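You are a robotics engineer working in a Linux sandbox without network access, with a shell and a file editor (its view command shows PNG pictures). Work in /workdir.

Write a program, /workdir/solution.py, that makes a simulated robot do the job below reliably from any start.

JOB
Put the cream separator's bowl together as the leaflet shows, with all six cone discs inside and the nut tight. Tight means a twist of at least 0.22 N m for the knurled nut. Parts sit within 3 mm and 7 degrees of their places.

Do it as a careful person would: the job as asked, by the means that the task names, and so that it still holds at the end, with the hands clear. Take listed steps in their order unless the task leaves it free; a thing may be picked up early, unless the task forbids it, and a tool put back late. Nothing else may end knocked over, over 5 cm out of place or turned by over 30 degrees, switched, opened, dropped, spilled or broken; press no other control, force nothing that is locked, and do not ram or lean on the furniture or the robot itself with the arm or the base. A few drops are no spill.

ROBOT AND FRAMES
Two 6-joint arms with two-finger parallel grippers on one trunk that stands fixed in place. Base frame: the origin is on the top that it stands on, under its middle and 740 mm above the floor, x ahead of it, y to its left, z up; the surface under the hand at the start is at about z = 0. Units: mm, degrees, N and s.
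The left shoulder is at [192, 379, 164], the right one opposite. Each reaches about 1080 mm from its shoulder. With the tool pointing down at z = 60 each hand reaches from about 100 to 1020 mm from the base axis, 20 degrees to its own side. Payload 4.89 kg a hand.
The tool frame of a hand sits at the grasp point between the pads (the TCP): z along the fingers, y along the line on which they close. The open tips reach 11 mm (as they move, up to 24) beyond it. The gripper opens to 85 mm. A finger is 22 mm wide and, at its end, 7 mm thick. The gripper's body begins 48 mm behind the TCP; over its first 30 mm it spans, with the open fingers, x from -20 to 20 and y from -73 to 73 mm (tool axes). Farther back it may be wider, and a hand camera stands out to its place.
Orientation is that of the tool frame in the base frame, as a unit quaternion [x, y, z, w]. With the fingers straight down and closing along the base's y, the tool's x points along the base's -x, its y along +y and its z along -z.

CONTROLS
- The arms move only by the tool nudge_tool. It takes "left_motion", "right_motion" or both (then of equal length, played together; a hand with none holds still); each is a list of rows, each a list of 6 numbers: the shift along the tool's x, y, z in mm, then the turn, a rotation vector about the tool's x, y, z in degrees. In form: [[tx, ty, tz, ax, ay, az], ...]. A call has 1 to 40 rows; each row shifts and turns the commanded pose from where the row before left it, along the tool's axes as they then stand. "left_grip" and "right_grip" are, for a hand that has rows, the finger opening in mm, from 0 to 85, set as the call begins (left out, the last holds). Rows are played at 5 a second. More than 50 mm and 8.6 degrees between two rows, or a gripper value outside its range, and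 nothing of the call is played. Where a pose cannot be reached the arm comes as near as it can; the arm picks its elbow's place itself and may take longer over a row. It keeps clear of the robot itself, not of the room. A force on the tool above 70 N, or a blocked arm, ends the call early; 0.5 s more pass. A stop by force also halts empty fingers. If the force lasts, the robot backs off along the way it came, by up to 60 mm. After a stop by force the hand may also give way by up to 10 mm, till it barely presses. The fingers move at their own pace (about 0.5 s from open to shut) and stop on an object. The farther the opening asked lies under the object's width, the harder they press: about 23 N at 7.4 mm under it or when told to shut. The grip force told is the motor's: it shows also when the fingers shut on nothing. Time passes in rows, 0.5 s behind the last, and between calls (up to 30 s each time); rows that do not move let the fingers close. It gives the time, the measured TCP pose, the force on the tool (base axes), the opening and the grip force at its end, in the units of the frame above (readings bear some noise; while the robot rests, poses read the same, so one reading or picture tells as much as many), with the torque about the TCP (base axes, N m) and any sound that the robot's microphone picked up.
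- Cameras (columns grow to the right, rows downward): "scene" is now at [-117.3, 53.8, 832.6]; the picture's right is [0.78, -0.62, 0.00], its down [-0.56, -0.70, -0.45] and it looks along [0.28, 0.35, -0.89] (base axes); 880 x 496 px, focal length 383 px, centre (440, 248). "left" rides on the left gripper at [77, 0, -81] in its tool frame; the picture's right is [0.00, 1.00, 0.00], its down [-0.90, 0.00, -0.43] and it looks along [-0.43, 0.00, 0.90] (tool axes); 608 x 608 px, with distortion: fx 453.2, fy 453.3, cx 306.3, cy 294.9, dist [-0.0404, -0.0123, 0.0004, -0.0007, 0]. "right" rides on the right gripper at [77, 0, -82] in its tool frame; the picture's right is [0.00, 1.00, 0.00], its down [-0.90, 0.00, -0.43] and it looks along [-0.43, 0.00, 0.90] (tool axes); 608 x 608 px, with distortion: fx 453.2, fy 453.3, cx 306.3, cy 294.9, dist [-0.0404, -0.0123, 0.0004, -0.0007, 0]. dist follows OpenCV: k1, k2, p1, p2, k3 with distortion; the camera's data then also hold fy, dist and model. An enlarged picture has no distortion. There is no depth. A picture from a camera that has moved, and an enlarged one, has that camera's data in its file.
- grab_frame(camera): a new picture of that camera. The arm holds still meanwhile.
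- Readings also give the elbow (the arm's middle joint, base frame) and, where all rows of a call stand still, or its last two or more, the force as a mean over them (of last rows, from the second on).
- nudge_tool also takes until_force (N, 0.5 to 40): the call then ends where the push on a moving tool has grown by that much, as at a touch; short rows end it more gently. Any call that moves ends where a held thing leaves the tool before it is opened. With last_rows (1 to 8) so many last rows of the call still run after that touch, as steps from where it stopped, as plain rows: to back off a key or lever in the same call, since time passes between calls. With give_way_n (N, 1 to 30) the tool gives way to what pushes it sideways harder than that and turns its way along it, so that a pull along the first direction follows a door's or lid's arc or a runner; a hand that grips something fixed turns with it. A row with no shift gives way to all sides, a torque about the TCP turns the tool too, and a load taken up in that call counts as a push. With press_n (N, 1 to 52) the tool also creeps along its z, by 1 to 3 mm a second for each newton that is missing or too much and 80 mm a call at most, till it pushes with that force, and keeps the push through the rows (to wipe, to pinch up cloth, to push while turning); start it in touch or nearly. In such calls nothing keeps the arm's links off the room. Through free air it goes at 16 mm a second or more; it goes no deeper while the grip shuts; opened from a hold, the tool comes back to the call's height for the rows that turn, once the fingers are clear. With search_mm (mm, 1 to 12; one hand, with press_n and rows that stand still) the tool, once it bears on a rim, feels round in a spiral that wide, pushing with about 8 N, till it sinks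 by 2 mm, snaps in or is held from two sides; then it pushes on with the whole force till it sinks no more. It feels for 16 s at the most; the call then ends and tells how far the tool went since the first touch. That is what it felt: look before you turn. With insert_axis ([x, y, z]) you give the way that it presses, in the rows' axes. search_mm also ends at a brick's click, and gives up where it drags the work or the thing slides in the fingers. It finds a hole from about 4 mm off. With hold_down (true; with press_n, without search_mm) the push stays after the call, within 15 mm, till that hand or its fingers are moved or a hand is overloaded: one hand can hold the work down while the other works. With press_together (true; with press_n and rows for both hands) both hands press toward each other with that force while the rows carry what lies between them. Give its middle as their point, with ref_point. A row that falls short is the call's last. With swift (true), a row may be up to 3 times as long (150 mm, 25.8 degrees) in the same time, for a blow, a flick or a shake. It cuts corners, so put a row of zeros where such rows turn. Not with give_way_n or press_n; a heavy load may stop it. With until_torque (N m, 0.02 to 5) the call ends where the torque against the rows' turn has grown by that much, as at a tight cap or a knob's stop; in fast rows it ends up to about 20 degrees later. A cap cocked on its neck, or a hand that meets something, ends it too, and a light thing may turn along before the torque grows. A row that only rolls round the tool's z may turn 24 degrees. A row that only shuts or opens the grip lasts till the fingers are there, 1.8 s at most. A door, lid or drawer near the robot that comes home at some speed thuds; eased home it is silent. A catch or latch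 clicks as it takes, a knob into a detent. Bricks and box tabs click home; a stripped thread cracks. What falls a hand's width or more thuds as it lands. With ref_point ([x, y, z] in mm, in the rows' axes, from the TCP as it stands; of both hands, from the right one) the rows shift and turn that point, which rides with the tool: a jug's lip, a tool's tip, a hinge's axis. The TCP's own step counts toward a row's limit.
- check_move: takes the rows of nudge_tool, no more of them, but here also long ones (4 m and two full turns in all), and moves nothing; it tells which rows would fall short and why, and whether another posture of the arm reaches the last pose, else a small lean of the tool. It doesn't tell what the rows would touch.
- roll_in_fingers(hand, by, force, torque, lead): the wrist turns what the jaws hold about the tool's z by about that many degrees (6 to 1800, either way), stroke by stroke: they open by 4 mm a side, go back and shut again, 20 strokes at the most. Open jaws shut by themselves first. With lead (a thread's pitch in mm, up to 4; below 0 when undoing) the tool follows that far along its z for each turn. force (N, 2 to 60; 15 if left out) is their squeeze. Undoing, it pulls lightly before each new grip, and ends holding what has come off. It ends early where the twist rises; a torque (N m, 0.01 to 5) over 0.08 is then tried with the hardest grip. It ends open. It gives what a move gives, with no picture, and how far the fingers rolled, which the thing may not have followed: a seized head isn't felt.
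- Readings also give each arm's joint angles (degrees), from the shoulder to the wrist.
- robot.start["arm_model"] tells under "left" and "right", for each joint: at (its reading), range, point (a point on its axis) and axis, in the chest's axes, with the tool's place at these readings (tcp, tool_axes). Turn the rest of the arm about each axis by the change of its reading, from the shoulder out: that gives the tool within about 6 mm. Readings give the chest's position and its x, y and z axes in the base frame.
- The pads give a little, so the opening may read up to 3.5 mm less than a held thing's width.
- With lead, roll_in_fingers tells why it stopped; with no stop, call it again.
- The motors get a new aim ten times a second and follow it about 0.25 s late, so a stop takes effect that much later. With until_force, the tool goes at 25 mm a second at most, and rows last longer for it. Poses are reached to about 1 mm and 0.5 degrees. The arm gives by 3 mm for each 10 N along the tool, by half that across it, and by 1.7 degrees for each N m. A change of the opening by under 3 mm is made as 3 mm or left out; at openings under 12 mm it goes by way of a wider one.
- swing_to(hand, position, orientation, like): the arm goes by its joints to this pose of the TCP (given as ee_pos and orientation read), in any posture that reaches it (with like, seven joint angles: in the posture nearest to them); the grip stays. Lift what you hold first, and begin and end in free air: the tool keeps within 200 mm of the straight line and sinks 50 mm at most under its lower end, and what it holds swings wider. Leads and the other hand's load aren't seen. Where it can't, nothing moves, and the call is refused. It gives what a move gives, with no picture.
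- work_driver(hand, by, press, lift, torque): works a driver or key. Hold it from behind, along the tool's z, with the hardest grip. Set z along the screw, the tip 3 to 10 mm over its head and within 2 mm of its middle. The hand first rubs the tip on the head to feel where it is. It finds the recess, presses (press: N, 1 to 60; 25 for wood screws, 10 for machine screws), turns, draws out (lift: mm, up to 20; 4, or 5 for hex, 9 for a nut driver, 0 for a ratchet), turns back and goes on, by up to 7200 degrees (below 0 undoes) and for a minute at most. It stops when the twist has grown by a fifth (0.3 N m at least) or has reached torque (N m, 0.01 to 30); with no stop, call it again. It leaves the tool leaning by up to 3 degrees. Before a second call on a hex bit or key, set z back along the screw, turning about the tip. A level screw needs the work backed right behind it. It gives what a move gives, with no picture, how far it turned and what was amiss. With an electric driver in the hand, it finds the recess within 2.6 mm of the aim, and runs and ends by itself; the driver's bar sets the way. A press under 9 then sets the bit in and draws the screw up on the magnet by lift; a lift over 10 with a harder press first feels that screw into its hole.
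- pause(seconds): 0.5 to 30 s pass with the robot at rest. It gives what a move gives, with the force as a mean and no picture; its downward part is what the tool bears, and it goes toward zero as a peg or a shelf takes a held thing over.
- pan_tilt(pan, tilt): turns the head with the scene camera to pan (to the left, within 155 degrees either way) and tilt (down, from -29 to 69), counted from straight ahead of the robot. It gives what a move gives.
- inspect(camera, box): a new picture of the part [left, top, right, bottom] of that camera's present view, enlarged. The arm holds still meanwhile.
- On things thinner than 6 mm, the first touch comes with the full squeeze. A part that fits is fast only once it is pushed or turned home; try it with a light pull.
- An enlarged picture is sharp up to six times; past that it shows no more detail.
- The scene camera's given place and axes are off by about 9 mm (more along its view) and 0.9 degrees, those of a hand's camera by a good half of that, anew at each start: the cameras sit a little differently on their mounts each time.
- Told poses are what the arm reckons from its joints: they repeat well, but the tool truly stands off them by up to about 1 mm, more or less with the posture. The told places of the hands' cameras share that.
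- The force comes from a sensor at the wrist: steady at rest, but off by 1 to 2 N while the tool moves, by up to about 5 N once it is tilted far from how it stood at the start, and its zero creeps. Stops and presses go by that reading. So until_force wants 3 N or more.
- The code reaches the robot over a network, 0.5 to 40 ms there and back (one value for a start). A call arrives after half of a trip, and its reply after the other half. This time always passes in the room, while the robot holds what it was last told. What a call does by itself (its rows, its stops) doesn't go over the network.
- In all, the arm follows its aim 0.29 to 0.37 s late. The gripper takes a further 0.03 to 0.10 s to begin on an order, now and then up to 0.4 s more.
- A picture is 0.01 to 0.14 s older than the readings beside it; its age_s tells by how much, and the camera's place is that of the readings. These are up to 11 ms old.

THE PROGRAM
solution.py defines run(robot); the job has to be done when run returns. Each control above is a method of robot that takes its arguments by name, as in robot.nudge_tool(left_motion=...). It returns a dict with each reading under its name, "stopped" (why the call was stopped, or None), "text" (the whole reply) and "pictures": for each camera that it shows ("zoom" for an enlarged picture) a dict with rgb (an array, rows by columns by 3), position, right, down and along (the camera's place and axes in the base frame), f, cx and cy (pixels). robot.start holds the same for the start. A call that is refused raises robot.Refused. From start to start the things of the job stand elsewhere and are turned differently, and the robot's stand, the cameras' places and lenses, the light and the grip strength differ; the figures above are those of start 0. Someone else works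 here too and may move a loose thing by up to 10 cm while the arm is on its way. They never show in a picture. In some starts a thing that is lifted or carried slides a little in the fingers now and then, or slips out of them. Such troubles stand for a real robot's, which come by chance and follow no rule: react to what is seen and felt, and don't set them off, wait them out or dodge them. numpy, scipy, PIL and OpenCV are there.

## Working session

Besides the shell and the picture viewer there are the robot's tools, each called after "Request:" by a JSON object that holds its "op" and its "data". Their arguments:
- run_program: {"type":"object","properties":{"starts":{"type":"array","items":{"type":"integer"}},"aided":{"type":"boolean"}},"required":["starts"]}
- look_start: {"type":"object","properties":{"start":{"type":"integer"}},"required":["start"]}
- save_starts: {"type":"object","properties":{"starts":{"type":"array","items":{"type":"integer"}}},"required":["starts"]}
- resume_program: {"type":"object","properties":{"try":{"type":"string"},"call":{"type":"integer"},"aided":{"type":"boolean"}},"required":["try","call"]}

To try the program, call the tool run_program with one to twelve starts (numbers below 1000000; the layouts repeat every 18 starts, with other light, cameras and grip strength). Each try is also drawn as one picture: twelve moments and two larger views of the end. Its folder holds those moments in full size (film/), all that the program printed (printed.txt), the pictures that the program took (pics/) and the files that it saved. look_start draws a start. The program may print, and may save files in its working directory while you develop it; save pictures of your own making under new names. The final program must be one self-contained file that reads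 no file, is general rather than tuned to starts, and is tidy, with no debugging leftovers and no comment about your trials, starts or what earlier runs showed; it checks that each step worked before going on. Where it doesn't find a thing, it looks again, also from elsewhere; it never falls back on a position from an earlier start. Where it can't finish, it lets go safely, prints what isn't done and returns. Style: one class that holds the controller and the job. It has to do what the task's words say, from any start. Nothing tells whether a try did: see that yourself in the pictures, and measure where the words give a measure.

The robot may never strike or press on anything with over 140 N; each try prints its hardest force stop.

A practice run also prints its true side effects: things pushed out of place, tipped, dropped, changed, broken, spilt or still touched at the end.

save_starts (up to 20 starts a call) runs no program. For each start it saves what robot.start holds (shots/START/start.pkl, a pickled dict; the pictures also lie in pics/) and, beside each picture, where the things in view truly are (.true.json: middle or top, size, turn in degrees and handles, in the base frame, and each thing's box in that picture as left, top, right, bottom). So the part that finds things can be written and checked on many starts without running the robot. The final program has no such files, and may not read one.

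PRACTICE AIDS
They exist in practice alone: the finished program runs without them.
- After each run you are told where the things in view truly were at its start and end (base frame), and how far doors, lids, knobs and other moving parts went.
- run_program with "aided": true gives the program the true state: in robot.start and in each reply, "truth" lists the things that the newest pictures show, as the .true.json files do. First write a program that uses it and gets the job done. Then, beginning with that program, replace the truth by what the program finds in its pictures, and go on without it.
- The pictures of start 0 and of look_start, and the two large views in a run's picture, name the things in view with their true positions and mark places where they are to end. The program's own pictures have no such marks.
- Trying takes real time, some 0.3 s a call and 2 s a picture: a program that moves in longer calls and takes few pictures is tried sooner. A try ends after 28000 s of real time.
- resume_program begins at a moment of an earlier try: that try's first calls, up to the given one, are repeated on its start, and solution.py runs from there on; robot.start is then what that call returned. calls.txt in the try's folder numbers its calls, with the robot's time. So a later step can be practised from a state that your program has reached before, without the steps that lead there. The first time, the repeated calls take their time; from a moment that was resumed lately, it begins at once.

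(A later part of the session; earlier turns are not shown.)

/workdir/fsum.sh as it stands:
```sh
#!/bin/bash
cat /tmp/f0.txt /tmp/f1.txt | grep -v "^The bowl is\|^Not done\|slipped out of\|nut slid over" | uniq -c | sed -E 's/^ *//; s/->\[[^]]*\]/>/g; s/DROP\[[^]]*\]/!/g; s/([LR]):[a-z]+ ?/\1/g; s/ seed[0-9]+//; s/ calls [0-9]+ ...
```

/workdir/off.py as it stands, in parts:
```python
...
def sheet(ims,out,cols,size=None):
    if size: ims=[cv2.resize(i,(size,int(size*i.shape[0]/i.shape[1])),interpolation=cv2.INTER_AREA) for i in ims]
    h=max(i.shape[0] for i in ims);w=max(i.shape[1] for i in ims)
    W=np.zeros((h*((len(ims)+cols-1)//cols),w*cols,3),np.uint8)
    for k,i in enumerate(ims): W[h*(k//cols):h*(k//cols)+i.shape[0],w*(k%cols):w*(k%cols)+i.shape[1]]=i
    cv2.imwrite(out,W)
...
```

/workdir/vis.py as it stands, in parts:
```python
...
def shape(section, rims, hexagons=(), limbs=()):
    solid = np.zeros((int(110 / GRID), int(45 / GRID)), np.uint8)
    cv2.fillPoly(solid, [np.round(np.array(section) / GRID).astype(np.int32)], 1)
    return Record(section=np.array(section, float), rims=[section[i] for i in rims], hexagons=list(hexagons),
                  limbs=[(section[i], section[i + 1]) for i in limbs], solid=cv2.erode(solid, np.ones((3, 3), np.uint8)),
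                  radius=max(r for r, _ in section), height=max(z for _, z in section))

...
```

```bash
cd /workdir && sleep 420; ./fsum.sh; pgrep -f fake.py
```

```text
6 Step 1: the base is nowhere to be seen.
1 == L0 done 11 sim 940 cpu 143 ? ? ? ? ? ? ? ? ? ? ? ? ? ? ? ? ? ? ? ? ? ? ? ? ? ? ? ? ? ? ? ? ? ? ? ? ? ? ? ? ? ? ? ? ? ? ? ? ? ? ? ? ? ? ? ? ? ? L>0 RRLLLLLLRLL['base[309. 484.]>@0', 'base[330. 549.]>@0']
1 == L1 done 11 sim 418 cpu 9 ? LLLLLLLLLLL['hood[239. -40.]>@0']
1 == L2 done 11 sim 402 cpu 11 ? RRRRRRRRRRR['top disc[169. -68.]>@5']
1 Step 7: the base is no longer where it was seen.
1 == L3 done 11 sim 467 cpu 11 ? RRRRRRLLLLL['top disc[ 179. -138.]>@3', 'base[238. 136.]>@6']
1 Step 1: the base is no longer where it was seen.
1 Step 7: neither hand can get at the cone disc.
1 Step 7: the cone disc is no longer where it was seen.
1 == L4 done 11 sim 573 cpu 35 ? ? ? ? ? RRRRRRRR>0 LLLLL['base[140. 316.]>@0', 'disc carrier[352. 157.]>@0']
1 Step 1: no clear way for the left hand.
1 == L5 done 11 sim 498 cpu 23 ? ? ? ? RRRRLLLLRRR['top disc[ 79. 281.]>@0']
1 == L6 done 11 sim 471 cpu 31 ? ? ? LRRRLLLLRRR>0 R[]
1 Step 10: the base is no longer where it was seen.
1 == L7 done 11 sim 518 cpu 20 ? ? ? ? ? ? ? RRRRLLLLRRR>0 R['nut[20. 88.]>@9', 'base[282. 254.]>@9']
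1 == L8 done 11 sim 501 cpu 19 ? ? ? ? ? R>0 RRRRLLLLLLL['top disc[-26. 193.]>@5']
1 Step 2: the base is no longer where it was seen.
1 Step 11: the fingers missed the nut.
1 Step 11: the base is no longer where it was seen.
1 == L9 done 11 sim 524 cpu 13 ? RR>0 LLLLLLLLLL['base[341. 196.]>@1', 'base[371. 105.]>@10']
1 == L10 done 11 sim 460 cpu 12 ? RRRRRRRRRRR>0 L['nut[ 282. -205.]>@7', 'hood[ 372. -333.]>@9']
1 == L11 done 11 sim 427 cpu 12 RRRRLLLLLLR[]
1 Step 5: the base is no longer where it was seen.
1 == L12 done 11 sim 541 cpu 35 RRRRL>0 RRL>0 RL>0 RRRR['nut[ 10. 250.]>@2', 'base[290. 284.]>@4']
1 == L13 done 11 sim 463 cpu 12 ? ? RRRRRRLLLLL[]
1 Step 1: the base is no longer where it was seen.
1 == L14 done 11 sim 532 cpu 32 ? R>0 ? RLLLLLLLLLL>0 L['base[315. 231.]>@0', 'base[332. 179.]>@0']
1 == L15 done 11 sim 441 cpu 16 ? RLLLLLLLLRR['top disc[264. -12.]>@4']
1 Step 5: the base is no longer where it was seen.
1 == L16 done 11 sim 497 cpu 18 ? ? ? ? RR>0 RRRLLLLLLR['base[360. 200.]>@4']
1 == L17 done 11 sim 466 cpu 17 ? ? RRR>0 RRRLLLLLL['top disc[101. 137.]>@0', 'hood[131. -62.]>@3']
```

Request:
{"op": "run_program", "data": {"starts": [424,422,417,427,415,419,420,421], "aided": false}}

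```text
start 424: the program ran to its end; ended at 518 s after 273 calls; force stops 0; side effects: none; picture: runs/041_start424/film.png
truly, at the start (base frame, mm): separator bowl base middle [273.0, 19.0, 52.0], turned 5.0 degrees; cone disc middle [224.0, 164.0, 36.0], turned -90.0 degrees; cone disc middle [224.0, 260.0, 36.0], turned -79.0 degrees; cone disc middle [320.0, 164.0, 36.0], turned -57.0 degrees; cone disc middle [320.0, 260.0, 36.0], turned -46.0 degrees; cone disc middle [320.0, 356.0, 36.0], turned -35.0 degrees; disc carrier middle [184.0, -111.0, 25.0], turned 48.0 degrees; top disc middle [139.0, 37.0, 17.0], turned -113.0 degrees; sealing ring middle [340.0, -90.0, 17.0], turned -90.0 degrees; bowl hood middle [372.0, -333.0, 36.0], turned 42.0 degrees; knurled nut middle [282.0, -205.0, 8.0], turned 55.0 degrees; leaflet middle [575.0, 122.0, 133.0], turned -76.0 degrees
truly, at the end (base frame, mm): separator bowl base middle [276.0, 21.0, 52.0], turned -44.0 degrees; cone disc middle [275.0, 20.0, 43.0], turned -49.0 degrees; cone disc middle [276.0, 20.0, 51.0], turned -50.0 degrees; sealing ring middle [276.0, 21.0, 16.0], turned -30.0 degrees; bowl hood middle [276.0, 20.0, 55.0], turned -127.0 degrees; knurled nut middle [276.0, 21.0, 98.0], turned 23.0 degrees; leaflet middle [575.0, 122.0, 133.0], turned -76.0 degrees
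The bowl is together and the nut is tight.

start 422: the program ran to its end; ended at 679 s after 315 calls; force stops 0; side effects: none; picture: runs/041_start422/film.png
truly, at the start (base frame, mm): separator bowl base middle [193.0, 393.0, 52.0], turned -25.0 degrees; cone disc middle [345.0, 382.0, 36.0], turned -135.0 degrees; cone disc middle [413.0, 450.0, 36.0], turned -124.0 degrees; cone disc middle [481.0, 518.0, 36.0], turned -113.0 degrees; cone disc middle [413.0, 314.0, 36.0], turned -102.0 degrees; cone disc middle [481.0, 382.0, 36.0], turned -91.0 degrees; cone disc middle [549.0, 450.0, 36.0], turned -80.0 degrees; disc carrier middle [282.0, 492.0, 25.0], turned -97.0 degrees; sealing ring middle [247.0, 120.0, 17.0], turned -135.0 degrees; knurled nut middle [278.0, 246.0, 8.0], turned -26.0 degrees; leaflet middle [588.0, 142.0, 133.0], turned -139.0 degrees
truly, at the end (base frame, mm): separator bowl base middle [35.0, 137.0, 52.0], turned -40.0 degrees; cone disc middle [36.0, 137.0, 51.0], turned 125.0 degrees; cone disc middle [36.0, 138.0, 43.0], turned 126.0 degrees; cone disc middle [36.0, 137.0, 39.0], turned 127.0 degrees; cone disc middle [36.0, 137.0, 35.0], turned -54.0 degrees; cone disc middle [36.0, 137.0, 47.0], turned 126.0 degrees; cone disc middle [35.0, 137.0, 55.0], turned 126.0 degrees; disc carrier middle [35.0, 137.0, 49.0], turned -114.0 degrees; sealing ring middle [35.0, 137.0, 16.0], turned -88.0 degrees; bowl hood middle [36.0, 136.0, 55.0], turned 176.0 degrees; knurled nut middle [35.0, 137.0, 98.0], turned 61.0 degrees
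Step 1: the base is no longer where it was seen.
The bowl is together and the nut is tight.

start 417: the program ran to its end; ended at 653 s after 307 calls; force stops 0; side effects: none; picture: runs/041_start417/film.png
truly, at the start (base frame, mm): separator bowl base middle [238.0, 136.0, 52.0], turned 96.0 degrees; cone disc middle [224.0, 264.0, 36.0], turned -90.0 degrees; cone disc middle [320.0, 264.0, 36.0], turned -57.0 degrees; cone disc middle [320.0, 360.0, 36.0], turned -46.0 degrees; cone disc middle [320.0, 456.0, 36.0], turned -35.0 degrees; disc carrier middle [101.0, 195.0, 25.0], turned 62.0 degrees; top disc middle [179.0, -138.0, 17.0], turned -10.0 degrees; sealing ring middle [340.0, 10.0, 17.0], turned -90.0 degrees; bowl hood middle [358.0, -210.0, 36.0], turned -169.0 degrees; knurled nut middle [81.0, 104.0, 8.0], turned 124.0 degrees; leaflet middle [589.0, 153.0, 133.0], turned -83.0 degrees
truly, at the end (base frame, mm): separator bowl base middle [237.0, 138.0, 52.0], turned 32.0 degrees; sealing ring middle [238.0, 137.0, 16.0], turned 90.0 degrees; bowl hood middle [237.0, 138.0, 55.0], turned -21.0 degrees; knurled nut middle [237.0, 138.0, 98.0], turned 32.0 degrees; leaflet middle [589.0, 153.0, 133.0], turned -83.0 degrees
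Step 10: the fingers shut on 0 mm, not on the hood.
Step 10: the hood is no longer where it was seen.
The bowl is together and the nut is tight.

start 427: the program ran to its end; ended at 640 s after 330 calls; force stops 0; side effects: none; picture: runs/041_start427/film.png
truly, at the start (base frame, mm): separator bowl base middle [171.0, 162.0, 52.0], turned 162.0 degrees; cone disc middle [224.0, 264.0, 36.0], turned -90.0 degrees; cone disc middle [320.0, 264.0, 36.0], turned -57.0 degrees; cone disc middle [320.0, 360.0, 36.0], turned -46.0 degrees; cone disc middle [320.0, 456.0, 36.0], turned -35.0 degrees; disc carrier middle [317.0, 148.0, 25.0], turned -91.0 degrees; top disc middle [178.0, 51.0, 17.0], turned 86.0 degrees; sealing ring middle [340.0, 10.0, 17.0], turned -90.0 degrees; bowl hood middle [299.0, -203.0, 36.0], turned -28.0 degrees; knurled nut middle [218.0, -46.0, 8.0], turned -87.0 degrees; leaflet middle [572.0, 283.0, 133.0], turned -83.0 degrees
truly, at the end (base frame, mm): separator bowl base middle [172.0, 161.0, 52.0], turned 103.0 degrees; cone disc middle [172.0, 161.0, 51.0], turned 77.0 degrees; sealing ring middle [171.0, 161.0, 16.0], turned 170.0 degrees; bowl hood middle [172.0, 162.0, 55.0], turned -91.0 degrees; knurled nut middle [172.0, 161.0, 98.0], turned -172.0 degrees; leaflet middle [572.0, 283.0, 133.0], turned -83.0 degrees
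The bowl is together and the nut is tight.

start 415: the program ran to its end; ended at 642 s after 351 calls; force stops 0; side effects: none; picture: runs/041_start415/film.png
truly, at the start (base frame, mm): separator bowl base middle [323.0, 203.0, 52.0], turned 59.0 degrees; cone disc middle [345.0, 382.0, 36.0], turned -135.0 degrees; cone disc middle [413.0, 450.0, 36.0], turned -124.0 degrees; cone disc middle [481.0, 518.0, 36.0], turned -113.0 degrees; cone disc middle [413.0, 314.0, 36.0], turned -102.0 degrees; cone disc middle [481.0, 382.0, 36.0], turned -91.0 degrees; cone disc middle [549.0, 450.0, 36.0], turned -80.0 degrees; disc carrier middle [255.0, 295.0, 25.0], turned -175.0 degrees; top disc middle [135.0, 248.0, 17.0], turned 105.0 degrees; sealing ring middle [247.0, 120.0, 17.0], turned -135.0 degrees; bowl hood middle [239.0, -40.0, 36.0], turned -52.0 degrees; knurled nut middle [103.0, 57.0, 8.0], turned 106.0 degrees; leaflet middle [603.0, 153.0, 133.0], turned -153.0 degrees
truly, at the end (base frame, mm): separator bowl base middle [325.0, 202.0, 52.0], turned 38.0 degrees; cone disc middle [326.0, 202.0, 47.0], turned 119.0 degrees; cone disc middle [326.0, 202.0, 55.0], turned -121.0 degrees; cone disc middle [325.0, 202.0, 35.0], turned -1.0 degrees; cone disc middle [326.0, 202.0, 51.0], turned 179.0 degrees; sealing ring middle [325.0, 201.0, 16.0], turned 169.0 degrees; bowl hood middle [325.0, 201.0, 55.0], turned -153.0 degrees; knurled nut middle [325.0, 202.0, 98.0], turned 101.0 degrees; leaflet middle [603.0, 153.0, 133.0], turned -153.0 degrees
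Step 10: the hood stuck 19 mm above its place.
The bowl is together and the nut is tight.

start 419: the program ran to its end; ended at 560 s after 283 calls; force stops 0; side effects: none; picture: runs/041_start419/film.png
truly, at the start (base frame, mm): separator bowl base middle [342.0, 220.0, 52.0], turned -148.0 degrees; cone disc middle [345.0, 382.0, 36.0], turned -135.0 degrees; cone disc middle [413.0, 450.0, 36.0], turned -124.0 degrees; cone disc middle [481.0, 518.0, 36.0], turned -113.0 degrees; cone disc middle [413.0, 314.0, 36.0], turned -102.0 degrees; cone disc middle [481.0, 382.0, 36.0], turned -91.0 degrees; cone disc middle [549.0, 450.0, 36.0], turned -80.0 degrees; disc carrier middle [163.0, 175.0, 25.0], turned 104.0 degrees; top disc middle [79.0, 281.0, 17.0], turned -165.0 degrees; sealing ring middle [247.0, 120.0, 17.0], turned -135.0 degrees; bowl hood middle [112.0, 57.0, 36.0], turned -14.0 degrees; knurled nut middle [199.0, -31.0, 8.0], turned 160.0 degrees; leaflet middle [505.0, 40.0, 133.0], turned -130.0 degrees
truly, at the end (base frame, mm): separator bowl base middle [344.0, 221.0, 52.0], turned -171.0 degrees; cone disc middle [345.0, 221.0, 43.0], turned 172.0 degrees; cone disc middle [345.0, 221.0, 47.0], turned 172.0 degrees; cone disc middle [345.0, 221.0, 55.0], turned 173.0 degrees; cone disc middle [345.0, 221.0, 35.0], turned -8.0 degrees; cone disc middle [345.0, 221.0, 39.0], turned -129.0 degrees; cone disc middle [345.0, 221.0, 51.0], turned -128.0 degrees; sealing ring middle [343.0, 222.0, 16.0], turned -143.0 degrees; bowl hood middle [344.0, 221.0, 55.0], turned 99.0 degrees; knurled nut middle [344.0, 221.0, 98.0], turned 107.0 degrees; leaflet middle [505.0, 40.0, 133.0], turned -130.0 degrees
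The bowl is together and the nut is tight.

start 420: the program ran to its end; ended at 625 s after 322 calls; force stops 0; side effects: none; picture: runs/041_start420/film.png
truly, at the start (base frame, mm): separator bowl base middle [311.0, 245.0, 52.0], turned -125.0 degrees; cone disc middle [345.0, 382.0, 36.0], turned -135.0 degrees; cone disc middle [413.0, 450.0, 36.0], turned -124.0 degrees; cone disc middle [481.0, 518.0, 36.0], turned -113.0 degrees; cone disc middle [413.0, 314.0, 36.0], turned -102.0 degrees; cone disc middle [481.0, 382.0, 36.0], turned -91.0 degrees; cone disc middle [549.0, 450.0, 36.0], turned -80.0 degrees; top disc middle [82.0, 257.0, 17.0], turned -166.0 degrees; sealing ring middle [247.0, 120.0, 17.0], turned -135.0 degrees; bowl hood middle [186.0, 17.0, 36.0], turned 67.0 degrees; knurled nut middle [6.0, 177.0, 8.0], turned 148.0 degrees; leaflet middle [534.0, 39.0, 133.0], turned -140.0 degrees
truly, at the end (base frame, mm): separator bowl base middle [367.0, 198.0, 52.0], turned -169.0 degrees; cone disc middle [367.0, 198.0, 39.0], turned -164.0 degrees; cone disc middle [367.0, 198.0, 51.0], turned -166.0 degrees; cone disc middle [367.0, 198.0, 55.0], turned 133.0 degrees; cone disc middle [366.0, 198.0, 43.0], turned -166.0 degrees; cone disc middle [367.0, 198.0, 47.0], turned -167.0 degrees; sealing ring middle [368.0, 199.0, 16.0], turned -167.0 degrees; bowl hood middle [367.0, 198.0, 55.0], turned 76.0 degrees; knurled nut middle [367.0, 198.0, 98.0], turned -157.0 degrees; leaflet middle [534.0, 39.0, 133.0], turned -140.0 degrees
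Step 1: the base is no longer where it was seen.
Step 10: the hood stuck 11 mm above its place.
The bowl is together and the nut is tight.

start 421: the program ran to its end; ended at 749 s after 350 calls; force stops 0; side effects: none; picture: runs/041_start421/film.png
truly, at the start (base frame, mm): separator bowl base middle [282.0, 254.0, 52.0], turned -28.0 degrees; cone disc middle [345.0, 382.0, 36.0], turned -135.0 degrees; cone disc middle [413.0, 450.0, 36.0], turned -124.0 degrees; cone disc middle [481.0, 518.0, 36.0], turned -113.0 degrees; cone disc middle [413.0, 314.0, 36.0], turned -102.0 degrees; cone disc middle [481.0, 382.0, 36.0], turned -91.0 degrees; cone disc middle [549.0, 450.0, 36.0], turned -80.0 degrees; top disc middle [115.0, 169.0, 17.0], turned -116.0 degrees; sealing ring middle [247.0, 120.0, 17.0], turned -135.0 degrees; bowl hood middle [135.0, 9.0, 36.0], turned -162.0 degrees; knurled nut middle [20.0, 88.0, 8.0], turned -148.0 degrees; leaflet middle [504.0, 37.0, 133.0], turned -124.0 degrees
truly, at the end (base frame, mm): separator bowl base middle [283.0, 253.0, 52.0], turned -47.0 degrees; cone disc middle [283.0, 254.0, 39.0], turned -155.0 degrees; cone disc middle [283.0, 254.0, 47.0], turned -95.0 degrees; cone disc middle [283.0, 254.0, 55.0], turned -155.0 degrees; cone disc middle [283.0, 254.0, 35.0], turned -156.0 degrees; cone disc middle [283.0, 254.0, 43.0], turned -35.0 degrees; cone disc middle [283.0, 254.0, 51.0], turned -155.0 degrees; sealing ring middle [283.0, 253.0, 16.0], turned 140.0 degrees; bowl hood middle [283.0, 254.0, 55.0], turned -152.0 degrees; knurled nut middle [283.0, 253.0, 98.0], turned 149.0 degrees; leaflet middle [504.0, 37.0, 133.0], turned -124.0 degrees
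Step 2: the disc carrier slipped out of the fingers.
The bowl is together and the nut is tight.
```

```bash
cd /workdir && diff <(cat src/p1_geo.py src/p2_vision.py src/p2b_room.py src/p3_arm.py src/p4_job.py) solution.py | head -5; ls runs/041_start415 runs/041_start415/film; cat runs/041_start415/printed.txt; tail -75 runs/041_start415/calls.txt | cut -c1-220
```

```text
runs/041_start415:
calls.txt
film
film.png
pics
printed.txt
solution.py

runs/041_start415/film:
00_0s.png
01_11s.png
02_48s.png
03_76s.png
04_112s.png
05_148s.png
06_200s.png
07_251s.png
08_313s.png
09_391s.png
10_522s.png
11_642s.png
Step 10: the hood stuck 19 mm above its place.
The bowl is together and the nut is tight.
277 553.2 s nudge_tool
278 554.6 s nudge_tool
279 555.9 s nudge_tool
280 556.7 s nudge_tool
281 557.5 s nudge_tool
282 558.6 s nudge_tool
283 559.8 s nudge_tool
284 561.8 s nudge_tool
285 563.7 s nudge_tool
286 564.5 s nudge_tool
287 565.6 s nudge_tool
288 566.6 s nudge_tool
289 568.4 s nudge_tool
290 569.7 s nudge_tool
291 570.5 s nudge_tool
292 571.3 s nudge_tool
293 572.4 s nudge_tool
294 574.2 s nudge_tool
295 575.4 s nudge_tool
296 576.3 s nudge_tool
297 577.1 s nudge_tool
298 578.1 s nudge_tool
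299 580.0 s nudge_tool
300 581.2 s nudge_tool
301 582.0 s nudge_tool
302 582.9 s nudge_tool
303 583.9 s nudge_tool
304 585.7 s nudge_tool
305 587.8 s nudge_tool
306 589.4 s nudge_tool
307 590.3 s nudge_tool
308 591.3 s nudge_tool
309 592.3 s nudge_tool
310 593.6 s nudge_tool
311 594.8 s nudge_tool
312 595.6 s nudge_tool
313 596.5 s nudge_tool
314 597.5 s nudge_tool
315 599.3 s nudge_tool
316 600.6 s nudge_tool
317 601.4 s nudge_tool
318 602.2 s nudge_tool
319 603.3 s nudge_tool
320 604.5 s nudge_tool
321 605.7 s nudge_tool
322 606.6 s nudge_tool
323 607.4 s nudge_tool
324 608.4 s nudge_tool
325 610.3 s nudge_tool
326 612.3 s nudge_tool
327 614.0 s nudge_tool
328 614.8 s nudge_tool
329 616.0 s nudge_tool
330 617.1 s nudge_tool
331 618.9 s nudge_tool
332 620.1 s nudge_tool
333 621.0 s nudge_tool
334 621.8 s nudge_tool
335 622.8 s nudge_tool
336 624.1 s nudge_tool
337 625.3 s nudge_tool
338 626.1 s nudge_tool
339 627.0 s nudge_tool
340 628.0 s nudge_tool
341 629.8 s nudge_tool
342 631.1 s nudge_tool
343 631.9 s nudge_tool
344 632.9 s nudge_tool
345 634.0 s nudge_tool
346 635.8 s nudge_tool
347 637.8 s nudge_tool
348 639.5 s nudge_tool
349 640.7 s nudge_tool
350 642.0 s nudge_tool
351 642.0 s inspect
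```

View /workdir/runs/041_start415/film.png

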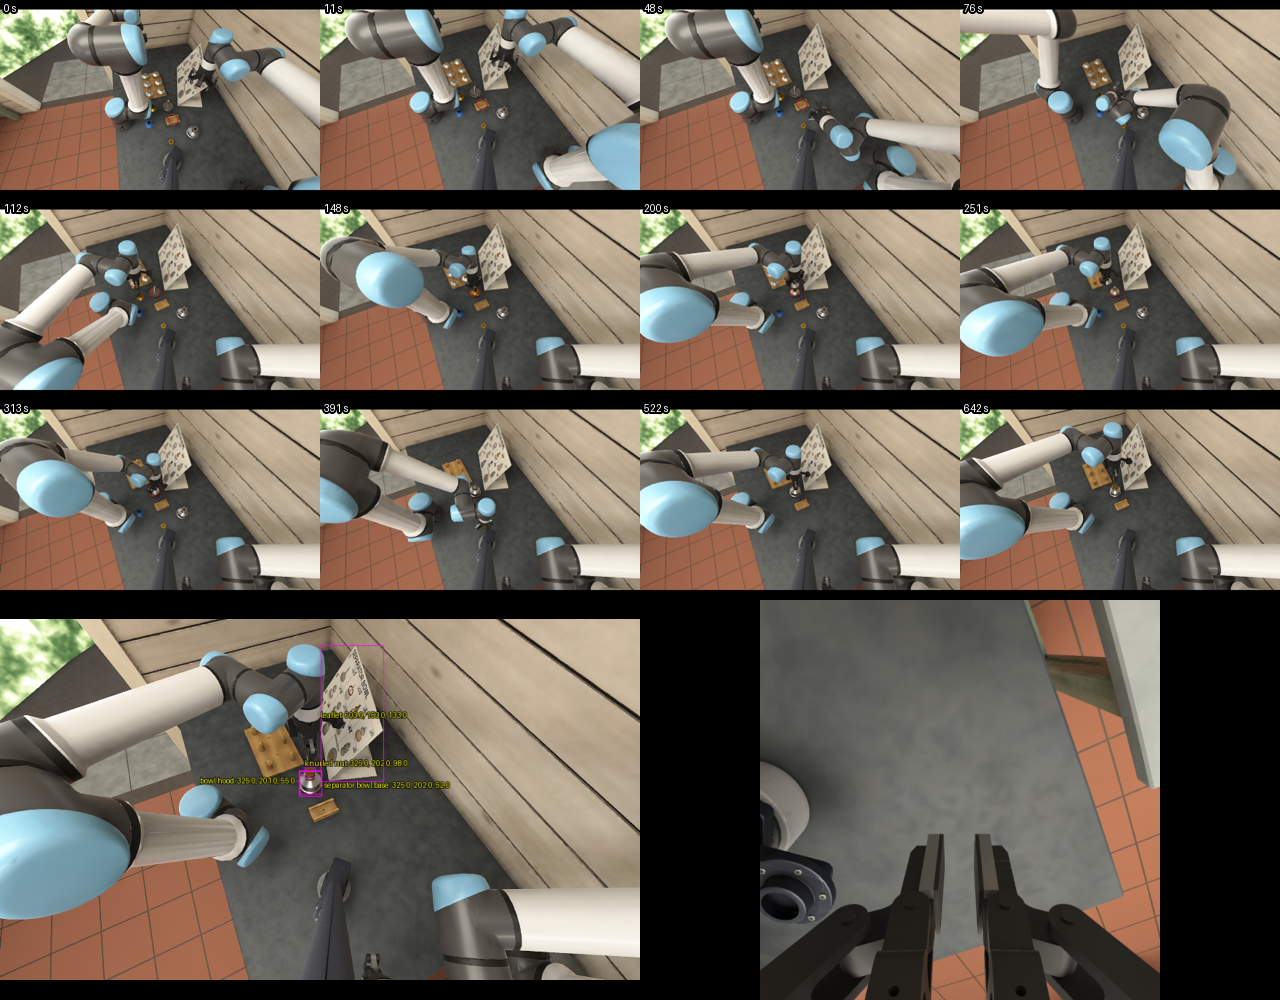

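```bash
cd /workdir && for r in 415 420 417; do echo == $r; grep -n inspect runs/041_start$r/calls.txt | tail -14 | tr '\n' ';'; echo; ls runs/041_start$r/pics | grep -v json | tail -14 | tr '\n' ' '; echo; done; cat off.py | head -30; sed -n 1,86p src/p1_geo.py
```

```text
== 415
148:148 305.4 s inspect;154:154 315.1 s inspect;156:156 319.6 s inspect;162:162 331.7 s inspect;168:168 342.2 s inspect;170:170 346.3 s inspect;176:176 360.0 s inspect;181:181 370.0 s inspect;187:187 381.3 s inspect;189:189 384.8 s inspect;191:191 389.1 s inspect;198:198 407.4 s inspect;206:206 425.9 s inspect;351:351 642.0 s inspect;
178_zoom.png 185_zoom.png 187_zoom.png 194_zoom.png 200_zoom.png 202_zoom.png 209_zoom.png 215_zoom.png 221_zoom.png 223_zoom.png 225_zoom.png 233_zoom.png 242_zoom.png 394_zoom.png 
== 420
181:181 381.4 s inspect;187:187 390.7 s inspect;189:189 394.9 s inspect;195:195 407.3 s inspect;200:200 417.7 s inspect;206:206 428.2 s inspect;208:208 431.7 s inspect;210:210 436.8 s inspect;216:216 446.5 s inspect;222:222 458.1 s inspect;228:228 468.3 s inspect;236:236 486.3 s inspect;238:238 489.9 s inspect;322:322 624.5 s inspect;
214_zoom.png 220_zoom.png 222_zoom.png 229_zoom.png 234_zoom.png 241_zoom.png 243_zoom.png 245_zoom.png 251_zoom.png 258_zoom.png 264_zoom.png 273_zoom.png 275_zoom.png 364_zoom.png 
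== 417
176:176 370.9 s inspect;183:183 381.3 s inspect;185:185 388.8 s inspect;188:188 396.4 s inspect;190:190 403.4 s inspect;192:192 420.8 s inspect;194:194 432.8 s inspect;200:200 448.1 s inspect;206:206 459.6 s inspect;209:209 470.1 s inspect;211:211 477.1 s inspect;217:217 492.5 s inspect;225:225 511.3 s inspect;307:307 653.3 s inspect;
209_zoom.png 217_zoom.png 219_zoom.png 223_zoom.png 225_zoom.png 228_zoom.png 230_zoom.png 237_zoom.png 243_zoom.png 246_zoom.png 249_zoom.png 255_zoom.png 264_zoom.png 350_zoom.png 
import json,glob,cv2,numpy as np
np.set_printoptions(precision=2,suppress=True,linewidth=200)
def loadpic(f):
    f=f[:-4] if f.endswith('.png') else f
    j=json.load(open(f+'.json'));j['rgb']=cv2.imread(f+'.png')[:,:,::-1].copy();return j
def draw(V,view,body,pose,others=(),img=None,col=(0,255,0)):
    if img is None: img=view.image.clip(0,255).astype(np.uint8)[:,:,::-1].copy()
    P,N=V.edges_in_sight(view,body,pose,others)
    for u in V.project(view,V.apply(pose,P)): cv2.circle(img,tuple(np.rint(u*16).astype(int).tolist()),18,col,-1,cv2.LINE_AA,4)
    return img
def sheet(ims,out,cols,size=None):
    if size: ims=[cv2.resize(i,(size,int(size*i.shape[0]/i.shape[1])),interpolation=cv2.INTER_AREA) for i in ims]
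    h=max(i.shape[0] for i in ims);w=max(i.shape[1] for i in ims)
    W=np.zeros((h*((len(ims)+cols-1)//cols),w*cols,3),np.uint8)
    for k,i in enumerate(ims): W[h*(k//cols):h*(k//cols)+i.shape[0],w*(k%cols):w*(k%cols)+i.shape[1]]=i
    cv2.imwrite(out,W)
def pic(run,n): return loadpic(sorted(glob.glob(f'/workdir/runs/{run}/pics/*.png'),key=lambda f:int(f.split('/')[-1].split('_')[0]))[n+2])
import pickle
def metas(run):
    f=open(f'/workdir/runs/{run}/views.pkl','rb');out=[]
    while True:
        try: out.append(pickle.load(f))
        except EOFError: return out
"""Puts a cream separator's bowl together with two arms: ring, carrier, six discs, top disc, hood and nut.

The parts are found by fitting their edges to the pictures. Each one is measured again in the fingers, set on the
spindle under a force guard and checked in its seat. Moves are planned round the room with a model of both arms.
Units are mm, degrees and N; poses are 4x4 matrices in the base frame.
"""
from contextlib import suppress
from itertools import chain
from types import SimpleNamespace as Record

import cv2
import numpy as np
from scipy.optimize import least_squares
from scipy.sparse.csgraph import dijkstra
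from scipy.spatial.distance import cdist
from scipy.spatial.transform import Rotation

# ------------------------------------------------------------------------------------------------------ geometry

UP = np.array([0.0, 0.0, 1.0])


def frame(position=(0, 0, 0), turn=(0, 0, 0)):
    """A pose from a position and a rotation vector."""
    pose = np.eye(4)
    pose[:3, :3] = Rotation.from_rotvec(turn, degrees=True).as_matrix()
    pose[:3, 3] = position
    return pose


def upright(position, yaw=0.0):
    return frame(position, (0, 0, yaw))


def raised(pose, height):
    return frame(height * UP) @ pose


def apply(pose, points):
    return points @ pose[:3, :3].T + pose[:3, 3]


def apply_each(poses, points):
    return points @ poses[:, :3, :3].transpose(0, 2, 1) + poses[:, None, :3, 3]


def inverse(pose):
    return np.linalg.inv(pose)


def turn_of(pose):
    return Rotation.from_matrix(pose[:3, :3]).as_rotvec(degrees=True)


def yaw_of(pose):
    return np.degrees(np.arctan2(pose[1, 0], pose[0, 0]))


def lean_of(pose):
    return np.degrees(np.arccos(np.clip(pose[2, 2], -1, 1)))


def apart(first, second):
    """The level distance between two poses."""
    return np.linalg.norm(first[:2, 3] - second[:2, 3])


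def heading(degrees):
    """Level unit vectors for these azimuths."""
    angle = np.radians(degrees)
    return np.stack([np.cos(angle), np.sin(angle), 0 * angle], axis=-1)


def unit(vectors):
    return vectors / (np.linalg.norm(vectors, axis=-1, keepdims=True) + 1e-12)


def wrap(angle, period=360.0):
    return (angle + period / 2) % period - period / 2


def grid(*axes):
    """Every combination of the values along the axes, one to a row."""
    return np.stack(np.meshgrid(*axes, indexing='ij'), axis=-1).reshape(-1, len(axes)).astype(float)
```

```bash
cd /workdir && cat src/p2b_room.py src/p3_arm.py
```

```text
def bench_masks(view, cells, centres, radii):
    """Which ground cells show bare bench top and which show something else; those behind the spheres are neither."""
    shown = in_picture(view, cells)
    shown[shown] = ~behind_spheres(view.pose[:3, 3], cells[shown], centres, radii)
    colours = pick(view, view.smooth, cells)
    bench = np.median(colours[shown & (cells[:, 0] > 0) & (np.linalg.norm(cells, axis=1) < 330)], axis=0)
    ratio = np.log((colours + 5) / (bench + 5))
    bare = (abs(ratio.mean(axis=1)) < 0.45) & (np.ptp(ratio, axis=1) < 0.2)
    return shown & bare, shown & ~bare


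def find_sides(views, centres, radii, leaflet):
    """The bench's four sides, from wide pictures: each one's outward normal, its offset and whether it is a wall.
    The bench is what lies round the robot's foot and beside the leaflet. The leaflet hides much of the side behind it,
    which is therefore always taken for a wall, with room for the shoulders to turn."""
    step = 8.0
    axis = np.arange(-900, 1400, step)
    cells = grid(axis, axis, [0])
    bare, other = np.any([bench_masks(view, cells, centres, radii) for view in views], axis=0).reshape(2, len(axis), -1)
    top = cv2.morphologyEx(bare.astype(np.uint8), cv2.MORPH_OPEN, np.ones((7, 7), np.uint8))
    labels = cv2.connectedComponents(top)[1].ravel()
    beside = apply(leaflet, grid([-LEAFLET.half_width - 50, LEAFLET.half_width + 50], [-LEAFLET.half_depth], [0]))
    around = [(np.linalg.norm(cells - place, axis=1) < reach) & (labels > 0)
              for place, reach in ((np.zeros(3), 400), (beside[0], 90), (beside[1], 90))]
    top = np.isin(labels, [np.bincount(labels[near]).argmax() for near in around if near.any()])
    rim = cells[top & (cv2.dilate((other & ~bare).astype(np.uint8), np.ones((3, 3), np.uint8)).ravel() > 0)]

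    def straightness(azimuth):
        return sum((np.histogram(rim @ normal, np.arange(-2000, 2000, 12.0))[0] ** 2.0).sum()
                   for normal in heading(azimuth + np.array([0, 90])))

    sides = []
    for normal in heading(max(np.arange(0, 90, 0.5), key=straightness) + np.arange(0, 360, 90)):
        offsets = np.arange(*np.percentile(cells[top] @ normal, [90, 100]), 4.0)
        counts = (abs(rim @ normal - offsets[:, None]) < 10).sum(axis=1)
        offset, robot = offsets[counts.argmax()] + step / 2, max(normal @ place for place in SHOULDER.values())
        behind_leaflet = normal @ leaflet[:3, 1] > 0.71
        sides.append(Record(normal=normal, offset=max(offset, robot + (190 if behind_leaflet else 70)),
                            wall=behind_leaflet or counts.max() >= 30 and offset > robot + 165))
    return sides


def find_leaflet(views, centres, radii):
    """The pose of the standing leaflet, a bright sheet with bare bench along its foot."""
    across, rise = grid(np.linspace(-0.93, 0.93, 9), [0.06, 0.25, 0.5, 0.75, 0.94]).T
    beside, low = grid([-1.08, 1.08], [0.03, 0.12, 0.22, 0.32]).T
    across, rise = np.r_[across, beside, np.linspace(-0.95, 0.95, 10)], np.r_[rise, low, np.full(10, -0.05)]
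    heights = rise * LEAFLET.height
    marks = np.c_[across * LEAFLET.half_width, heights * np.tan(LEAFLET.lean) - LEAFLET.half_depth, heights]
    paper = (abs(across) < 1) & (rise > 0)
    layers = []
    for view in views:
        rays = np.c_[(grid(*map(np.arange, view.size)) - view.centre) / view.f, np.ones(view.size.prod())]
        hidden = behind_spheres(np.zeros(3), 5000 * rays[::4], apply(inverse(view.pose), centres), radii).repeat(4)
        brightness = np.log(cv2.medianBlur(view.smooth.min(axis=2), 5) + 5)
        bench = np.median(pick(view, brightness, grid(np.arange(80, 400, 20), np.arange(-100, 250, 20), [0])))
        layers.append((2 * (brightness - bench - 0.6)).clip(-1, 1) * ~hidden.reshape(view.size).T)

    def scores(trials):
        facing = heading(trials[:, 2])[:, None]
        points = marks[:, :1] * facing + marks[:, 1:2] * np.cross(UP, facing) + marks[:, 2:] * UP
        points[..., :2] += trials[:, None, :2]
        values = sum(pick(view, layer, points) * in_picture(view, points) for view, layer in zip(views, layers))
        return (values[:, paper].mean(axis=1) - values[:, ~paper].mean(axis=1)) / (2 * len(views))

    trials = grid(np.arange(0, 900, 16), np.arange(-500, 700, 16), np.arange(-30, 31, 5))
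    trials[:, 2] += np.degrees(np.arctan2(trials[:, 1], trials[:, 0]))
    trials = np.vstack([trials - [0, 0, turn] for turn in (90, 150)])
    best = trials[np.concatenate([scores(some) for some in np.array_split(trials, 20)]).argmax()]
    trials = best + grid(np.arange(-20, 21, 4), np.arange(-20, 21, 4), np.arange(-6, 7))
    values = scores(trials)
    x, y, yaw = trials[values > values.max() - 0.01].mean(axis=0)
    return upright((x, y, 0), yaw)


# ------------------------------------------------------------------------------------------------------ the arms

HANDS = ('right', 'left')
SIDE = {'right': 1.0, 'left': -1.0}
OTHER = {'right': 'left', 'left': 'right'}
SHOULDER = {hand: np.array([60.0, -420.0 * SIDE[hand], 164.0]) for hand in HANDS}
UPPER_ARM, FOREARM, WRIST_OFFSET, WRIST_LINK, HAND_LENGTH = 425.0, 392.0, 134.0, 100.0, 242.0
SHOULDER_SWEEP = 232.0
JOINT_LOW = np.array([-166.0, -90.0, 14.0, -60.0, 30.0, -168.0])
JOINT_HIGH = np.array([166.0, 105.0, 158.0, 265.0, 150.0, 168.0])
JOINT_LEVER = np.array([9.0, 9.0, 7.0, 4.0, 4.0, 1.5])   # about how many mm the hand goes for a degree
CAMERA_MOUNT = frame((77, 0, -81.4), (0, -25.5, 0)) @ frame(turn=(0, 0, 90))
FROM_BELOW = 97.0   # the tilt from which the tool comes at a part from its foot's side, and takes it by the rim

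# What the robot keeps its arms off: standing cylinders (x, y, radius, top), and spheres up the head's mast.
MAST_FOOT = [(0, 0, 60, 45), (0, 0, 42, 125)]
MAST = np.vstack([np.linspace((0, 0, 110, 24), (-160, 0, 800, 22), 28), [(-140, 0, 830, 90)]])
COLUMN = {hand: [(*SHOULDER[hand][:2], radius, top) for radius, top in ((106, 60), (81, 200), (62, 235))]
          for hand in HANDS}
BODY = MAST_FOOT + COLUMN['right'] + COLUMN['left']

# Where the groups begin in the list of an arm's spheres.
UPPER_ARM_FROM, FOREARM_FROM, WRIST_FROM, HAND_FROM, FINGERS_FROM = 2, 16, 24, 38, 42


def pointing_down(position, yaw, tilt=0.0):
    """A tool pose whose camera looks toward the azimuth yaw; tilt leans the camera over the fingertips."""
    return upright(position, yaw) @ frame(turn=(0, 180 + tilt, 0))


def solve_mount(tools, sightings):
    """A camera's pose on its hand, from where it saw one point of the bench top at each of the tool's poses.
    Also gives that point and the mean error."""
    def errors(unknown):
        mount = CAMERA_MOUNT @ frame(unknown[:3], unknown[3:6])
        misses = np.array([apply(inverse(tool @ mount), unknown[6:]) for tool in tools]) - sightings
        return misses - 0.6 * unit(sightings) * (misses * unit(sightings)).sum(axis=1, keepdims=True)

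    prior = np.r_[np.full(3, 0.05), np.full(3, 0.5), 0, 0, 3.0]
    guess = np.r_[np.zeros(6), apply(tools[0] @ CAMERA_MOUNT, sightings[0])]
    unknown = least_squares(lambda unknown: np.r_[errors(unknown).ravel(), prior * unknown], guess).x
    return CAMERA_MOUNT @ frame(unknown[:3], unknown[3:6]), unknown[6:], np.linalg.norm(errors(unknown), axis=1).mean()


def width_at(part, tilt):
    return 2 * part.radius if abs(tilt) > FROM_BELOW else part.width


def regrips_needed(part, tilt):
    """How often a part that is taken at this tilt has to be set down and taken anew before it can be stood upright."""
    return 1 * (abs(tilt) > FROM_BELOW) + (abs(tilt) > part.lying + 57)


def grip_on(part, yaw, tilt):
    """The tool's pose in the frame of a part that it holds. Tilted fingers take it near their lower corner."""
    if abs(tilt) > FROM_BELOW:
        by_the_rim = altered(part, hold=(0, 0, part.height - 1), depth=7, width=width_at(part, tilt))
        return turned_over(part, np.eye(4)) @ grip_on(by_the_rim, yaw, wrap(tilt - 180))
    shift = ((11 - part.depth) * np.clip(tilt / 45, -1, 1), 0, part.depth - tip_reach(part.width))
    return upright((0, 0, 0), yaw) @ pointing_down(part.hold, 0, tilt) @ frame(shift)


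def tilt_of(tool):
    """How far a tool leans its camera over the fingertips."""
    return np.degrees(np.arctan2(tool[2, 0], -tool[2, 2]))


def lowest_tip(tool, opening):
    """The height of the fingertips' lowest corner."""
    return apply(tool, grid([-11, 11], [-opening / 2 - 7, opening / 2 + 7], [tip_reach(opening)]))[:, 2].min()


def linkage(hand, joints):
    """The joints' places and axes and the tool's poses, for rows of six joint angles."""
    swing, lift, bend, pitch, roll, spin = np.radians(np.atleast_2d(joints)).T[:, :, None]
    out = heading(np.degrees(SIDE[hand] * swing[:, 0]))
    inward = SIDE[hand] * np.cross(UP, out)
    elbow = SHOULDER[hand] + UPPER_ARM * (np.sin(lift) * out + np.cos(lift) * UP)
    wrist = elbow + FOREARM * (np.sin(lift + bend) * out + np.cos(lift + bend) * UP)
    droop = lift + bend - pitch
    link = np.cos(droop) * out - np.sin(droop) * UP
    z = np.cos(roll) * inward - np.sin(roll) * (np.sin(droop) * out + np.cos(droop) * UP)
    x = -np.cos(spin) * link - SIDE[hand] * np.sin(spin) * np.cross(z, link)
    knuckle = wrist + WRIST_OFFSET * inward + WRIST_LINK * link
    tool = np.tile(np.eye(4), (len(out), 1, 1))
    tool[:, :3] = np.stack([x, np.cross(z, x), z, knuckle + HAND_LENGTH * z], axis=-1)
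    return Record(inward=inward, elbow=elbow, wrist=wrist, link=link, knuckle=knuckle, tool=tool,
                  reach=((knuckle - SHOULDER[hand]) * out).sum(axis=1))


def joints_for(hand, tool):
    """The elbow-up joint angles that reach a tool pose, or NaNs."""
    x, y, z, position = tool[:3].T
    knuckle = position - HAND_LENGTH * z - SHOULDER[hand]
    with np.errstate(invalid='ignore'):
        swing = SIDE[hand] * np.arctan2(knuckle[1], knuckle[0]) - np.arcsin(WRIST_OFFSET / np.hypot(*knuckle[:2]))
        out = heading(np.degrees(SIDE[hand] * swing))
        inward = SIDE[hand] * np.cross(UP, out)
        link = unit(SIDE[hand] * np.cross(z, inward))
        wrist = knuckle - WRIST_LINK * link
        ahead, above = wrist @ out, wrist[2]
        bend = np.arccos((ahead ** 2 + above ** 2 - UPPER_ARM ** 2 - FOREARM ** 2) / (2 * UPPER_ARM * FOREARM))
        lift = np.arctan2(ahead, above) - np.arctan2(FOREARM * np.sin(bend), UPPER_ARM + FOREARM * np.cos(bend))
        pitch = lift + bend - np.arctan2(-link[2], link @ out)
        spin = SIDE[hand] * np.arctan2(y @ link, -x @ link)
        return np.degrees([wrap(swing, 2 * np.pi), lift, bend, pitch, np.arccos(z @ inward), spin])


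def spin_of(hand, tool):
    """How far the wrist is rolled from its middle at a tool pose, clockwise as seen from behind the tool."""
    return SIDE[hand] * joints_for(hand, tool)[5]


def within_limits(joints):
    return np.all((joints > JOINT_LOW) & (joints < JOINT_HIGH), axis=-1)


def postures_between(start, end, stride=14.0):
    """Joint angles along the straight way between two postures, about a stride of the hand apart."""
    return np.linspace(start, end, 2 + int(np.linalg.norm((end - start) * JOINT_LEVER) / stride))


def bars_shoulder(site):
    """Whether a spindle at this site stands where a shoulder would sweep over it."""
    return any(apart(site, frame(place)) < SHOULDER_SWEEP for place in SHOULDER.values())


def stations_of(hand):
    """Postures to travel by and to wait in: with the hand down over the bench, or drawn up over its column."""
    places = np.random.default_rng(0).uniform((-280, -420, 170), (700, 700, 400), (950, 3))
    down = [joints_for(hand, pointing_down(place, 0)) for place in places if np.hypot(*place[:2]) < 720]
    drawn_up = [(swing, lift, bend, lift + bend, 90, 0) for swing in range(-160, 161, 16)
                for lift, bend in ((-12, 30), (-30, 90))]
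    stations = np.vstack([down, drawn_up]) * [1, 1, 1, 1, 1, 0]
    return stations[within_limits(stations) & (stations[:, 1] > -35)]


def postures_near(hand, tool, random):
    """Postures with the tool shifted and turned from a pose, at about the same height."""
    changes = random.uniform((-260, -260, 10, -100), (260, 260, 30, 100), (150, 4))
    return [joints_for(hand, upright(tool[:3, 3] + change[:3], change[3]) @ frame(-tool[:3, 3]) @ tool)
            for change in changes]


def hand_spheres(opening, load=()):
    """Spheres (x, y, z, radius) in the tool frame: camera and side box, then palm, fingers and the load's."""
    half, tip = opening / 2, tip_reach(opening)
    fingers = [(x, side * y, z, radius) for side in (-1, 1) for x, y, z, radius in (
        (-6, half + 3, tip - 5, 7), (6, half + 3, tip - 5, 7), (0, half + 7, tip - 22, 14),
        (0, half + 10, tip - 44, 19), (0, 30 + half / 2, -66, 23))]
    return np.array([(80, 0, -92, 27), (52, 0, -104, 18), (-39, 0, -80, 23), (-39, 0, -105, 23), (0, 0, -76, 32),
                     *fingers, *load], float)


def arm_spheres(hand, joints, on_hand):
    """Centres (a row of them for each row of joint angles) and radii of spheres that enclose an arm with room."""
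    arm = linkage(hand, joints)
    shoulder, inward, z = SHOULDER[hand], arm.inward, arm.tool[:, :3, 2]
    outer_wrist = arm.wrist + WRIST_OFFSET * inward
    links = [(shoulder + 110 * inward, shoulder + 160 * inward, 2, 68),
             (shoulder + 138 * inward, arm.elbow + 138 * inward, 10, 62),
             (arm.elbow + 160 * inward, arm.elbow + 10 * inward, 4, 70),
             (0.9 * arm.elbow + 0.1 * arm.wrist + 7 * inward, arm.wrist + 7 * inward, 8, 54),
             (arm.wrist - 25 * inward, outer_wrist, 5, 52),
             (outer_wrist - 25 * arm.link, arm.knuckle, 4, 52),
             (arm.knuckle - 25 * z, arm.knuckle + 135 * z, 5, 48)]
    centres = [np.linspace(start, end, count, axis=1) for start, end, count, _ in links]
    centres.append(apply_each(arm.tool, on_hand[:, :3]))
    radii = [np.full(count, radius) for _, _, count, radius in links] + [on_hand[:, 3]]
    return np.concatenate(centres, axis=1), np.concatenate(radii)


def gap_to_spheres(centres, others, radii):
    flat = centres.reshape(-1, 3)
    gaps = [(cdist(some, others) - radii).min(axis=1) for some in np.array_split(flat, 1 + len(flat) // 500)]
    return np.concatenate(gaps).reshape(centres.shape[:-1])


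def gap_to_cylinders(centres, cylinders):
    cylinders = np.array(cylinders, float).reshape(-1, 4)
    flat = centres.reshape(-1, 3)
    beside, above = cdist(flat[:, :2], cylinders[:, :2]) - cylinders[:, 2], flat[:, 2:] - cylinders[:, 3]
    gaps = np.hypot(beside.clip(0), above.clip(0)) + np.maximum(beside, above).clip(None, 0)
    return gaps.min(axis=1, initial=1e3).reshape(centres.shape[:-1])


def gap_to_itself(centres, radii):
    """For each sphere of the wrist and hand, the gap to the links that it can fold against."""
    gaps = np.full(centres.shape[:2], 1e3)
    for first, links in ((WRIST_FROM + 9, slice(0, FOREARM_FROM - 4)), (HAND_FROM, slice(0, WRIST_FROM))):
        between = np.linalg.norm(centres[:, first:, None] - centres[:, None, links], axis=3) - radii[links] - 24
        gaps[:, first:] = between.min(axis=2)
    return gaps


def gap_to_wall(centres, side):
    """The gap to a wall, to the shelf that it may carry and, for wrist and hand, to that shelf's brackets."""
    out, height = side.offset - centres @ side.normal, centres[..., 2]
    brackets = 0.57 * out - 0.82 * (height - 540)
    brackets[:, :WRIST_FROM] = 1e3
    return np.minimum(out - 45, np.maximum(out - 260, np.minimum(705 - height, brackets)))


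def rows_between(start, end, twist):
    """Rows for nudge_tool that take the tool along the straight line between two poses."""
    change = inverse(start) @ end
    turn = turn_of(change)
    count = int(np.ceil(max(np.linalg.norm(change[:3, 3]) / 47, np.linalg.norm(turn) / twist, 1e-3)))
    return [[*(frame(turn=-turn * index / count)[:3, :3] @ change[:3, 3] / count).tolist(), *(turn / count).tolist()]
            for index in range(count)]
```

```bash
cd /workdir && cat > last.py <<'E'
import sys,glob,cv2
from off import sheet
ims=[]
for r in sorted(glob.glob(f'runs/{sys.argv[1]}_start*')):
    fs=sorted(glob.glob(r+'/pics/*.png'),key=lambda f:int(f.split('/')[-1].split('_')[0]))
    a=cv2.imread(fs[-1]);h,w=a.shape[:2];a=cv2.resize(a[int(.22*h):int(.72*h),int(.25*w):int(.75*w)],(320,320))
    cv2.putText(a,r.split('start')[1],(5,22),0,.8,(0,255,0),2);ims.append(a)
sheet(ims,'tmp.png',4)
E
python3 last.py 041; python3 - <<'E'
import cv2,sys
sys.path.insert(0,'/workdir')
from off import sheet
ims=[cv2.imread(f'/workdir/runs/041_start{r}/pics/{n}_zoom.png') for r,n in ((415,221),(415,223),(415,225),(420,241),(420,243),(420,245))]
sheet(ims,'/workdir/tmp2.png',3,480)
E
```

```text
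(no output)
```

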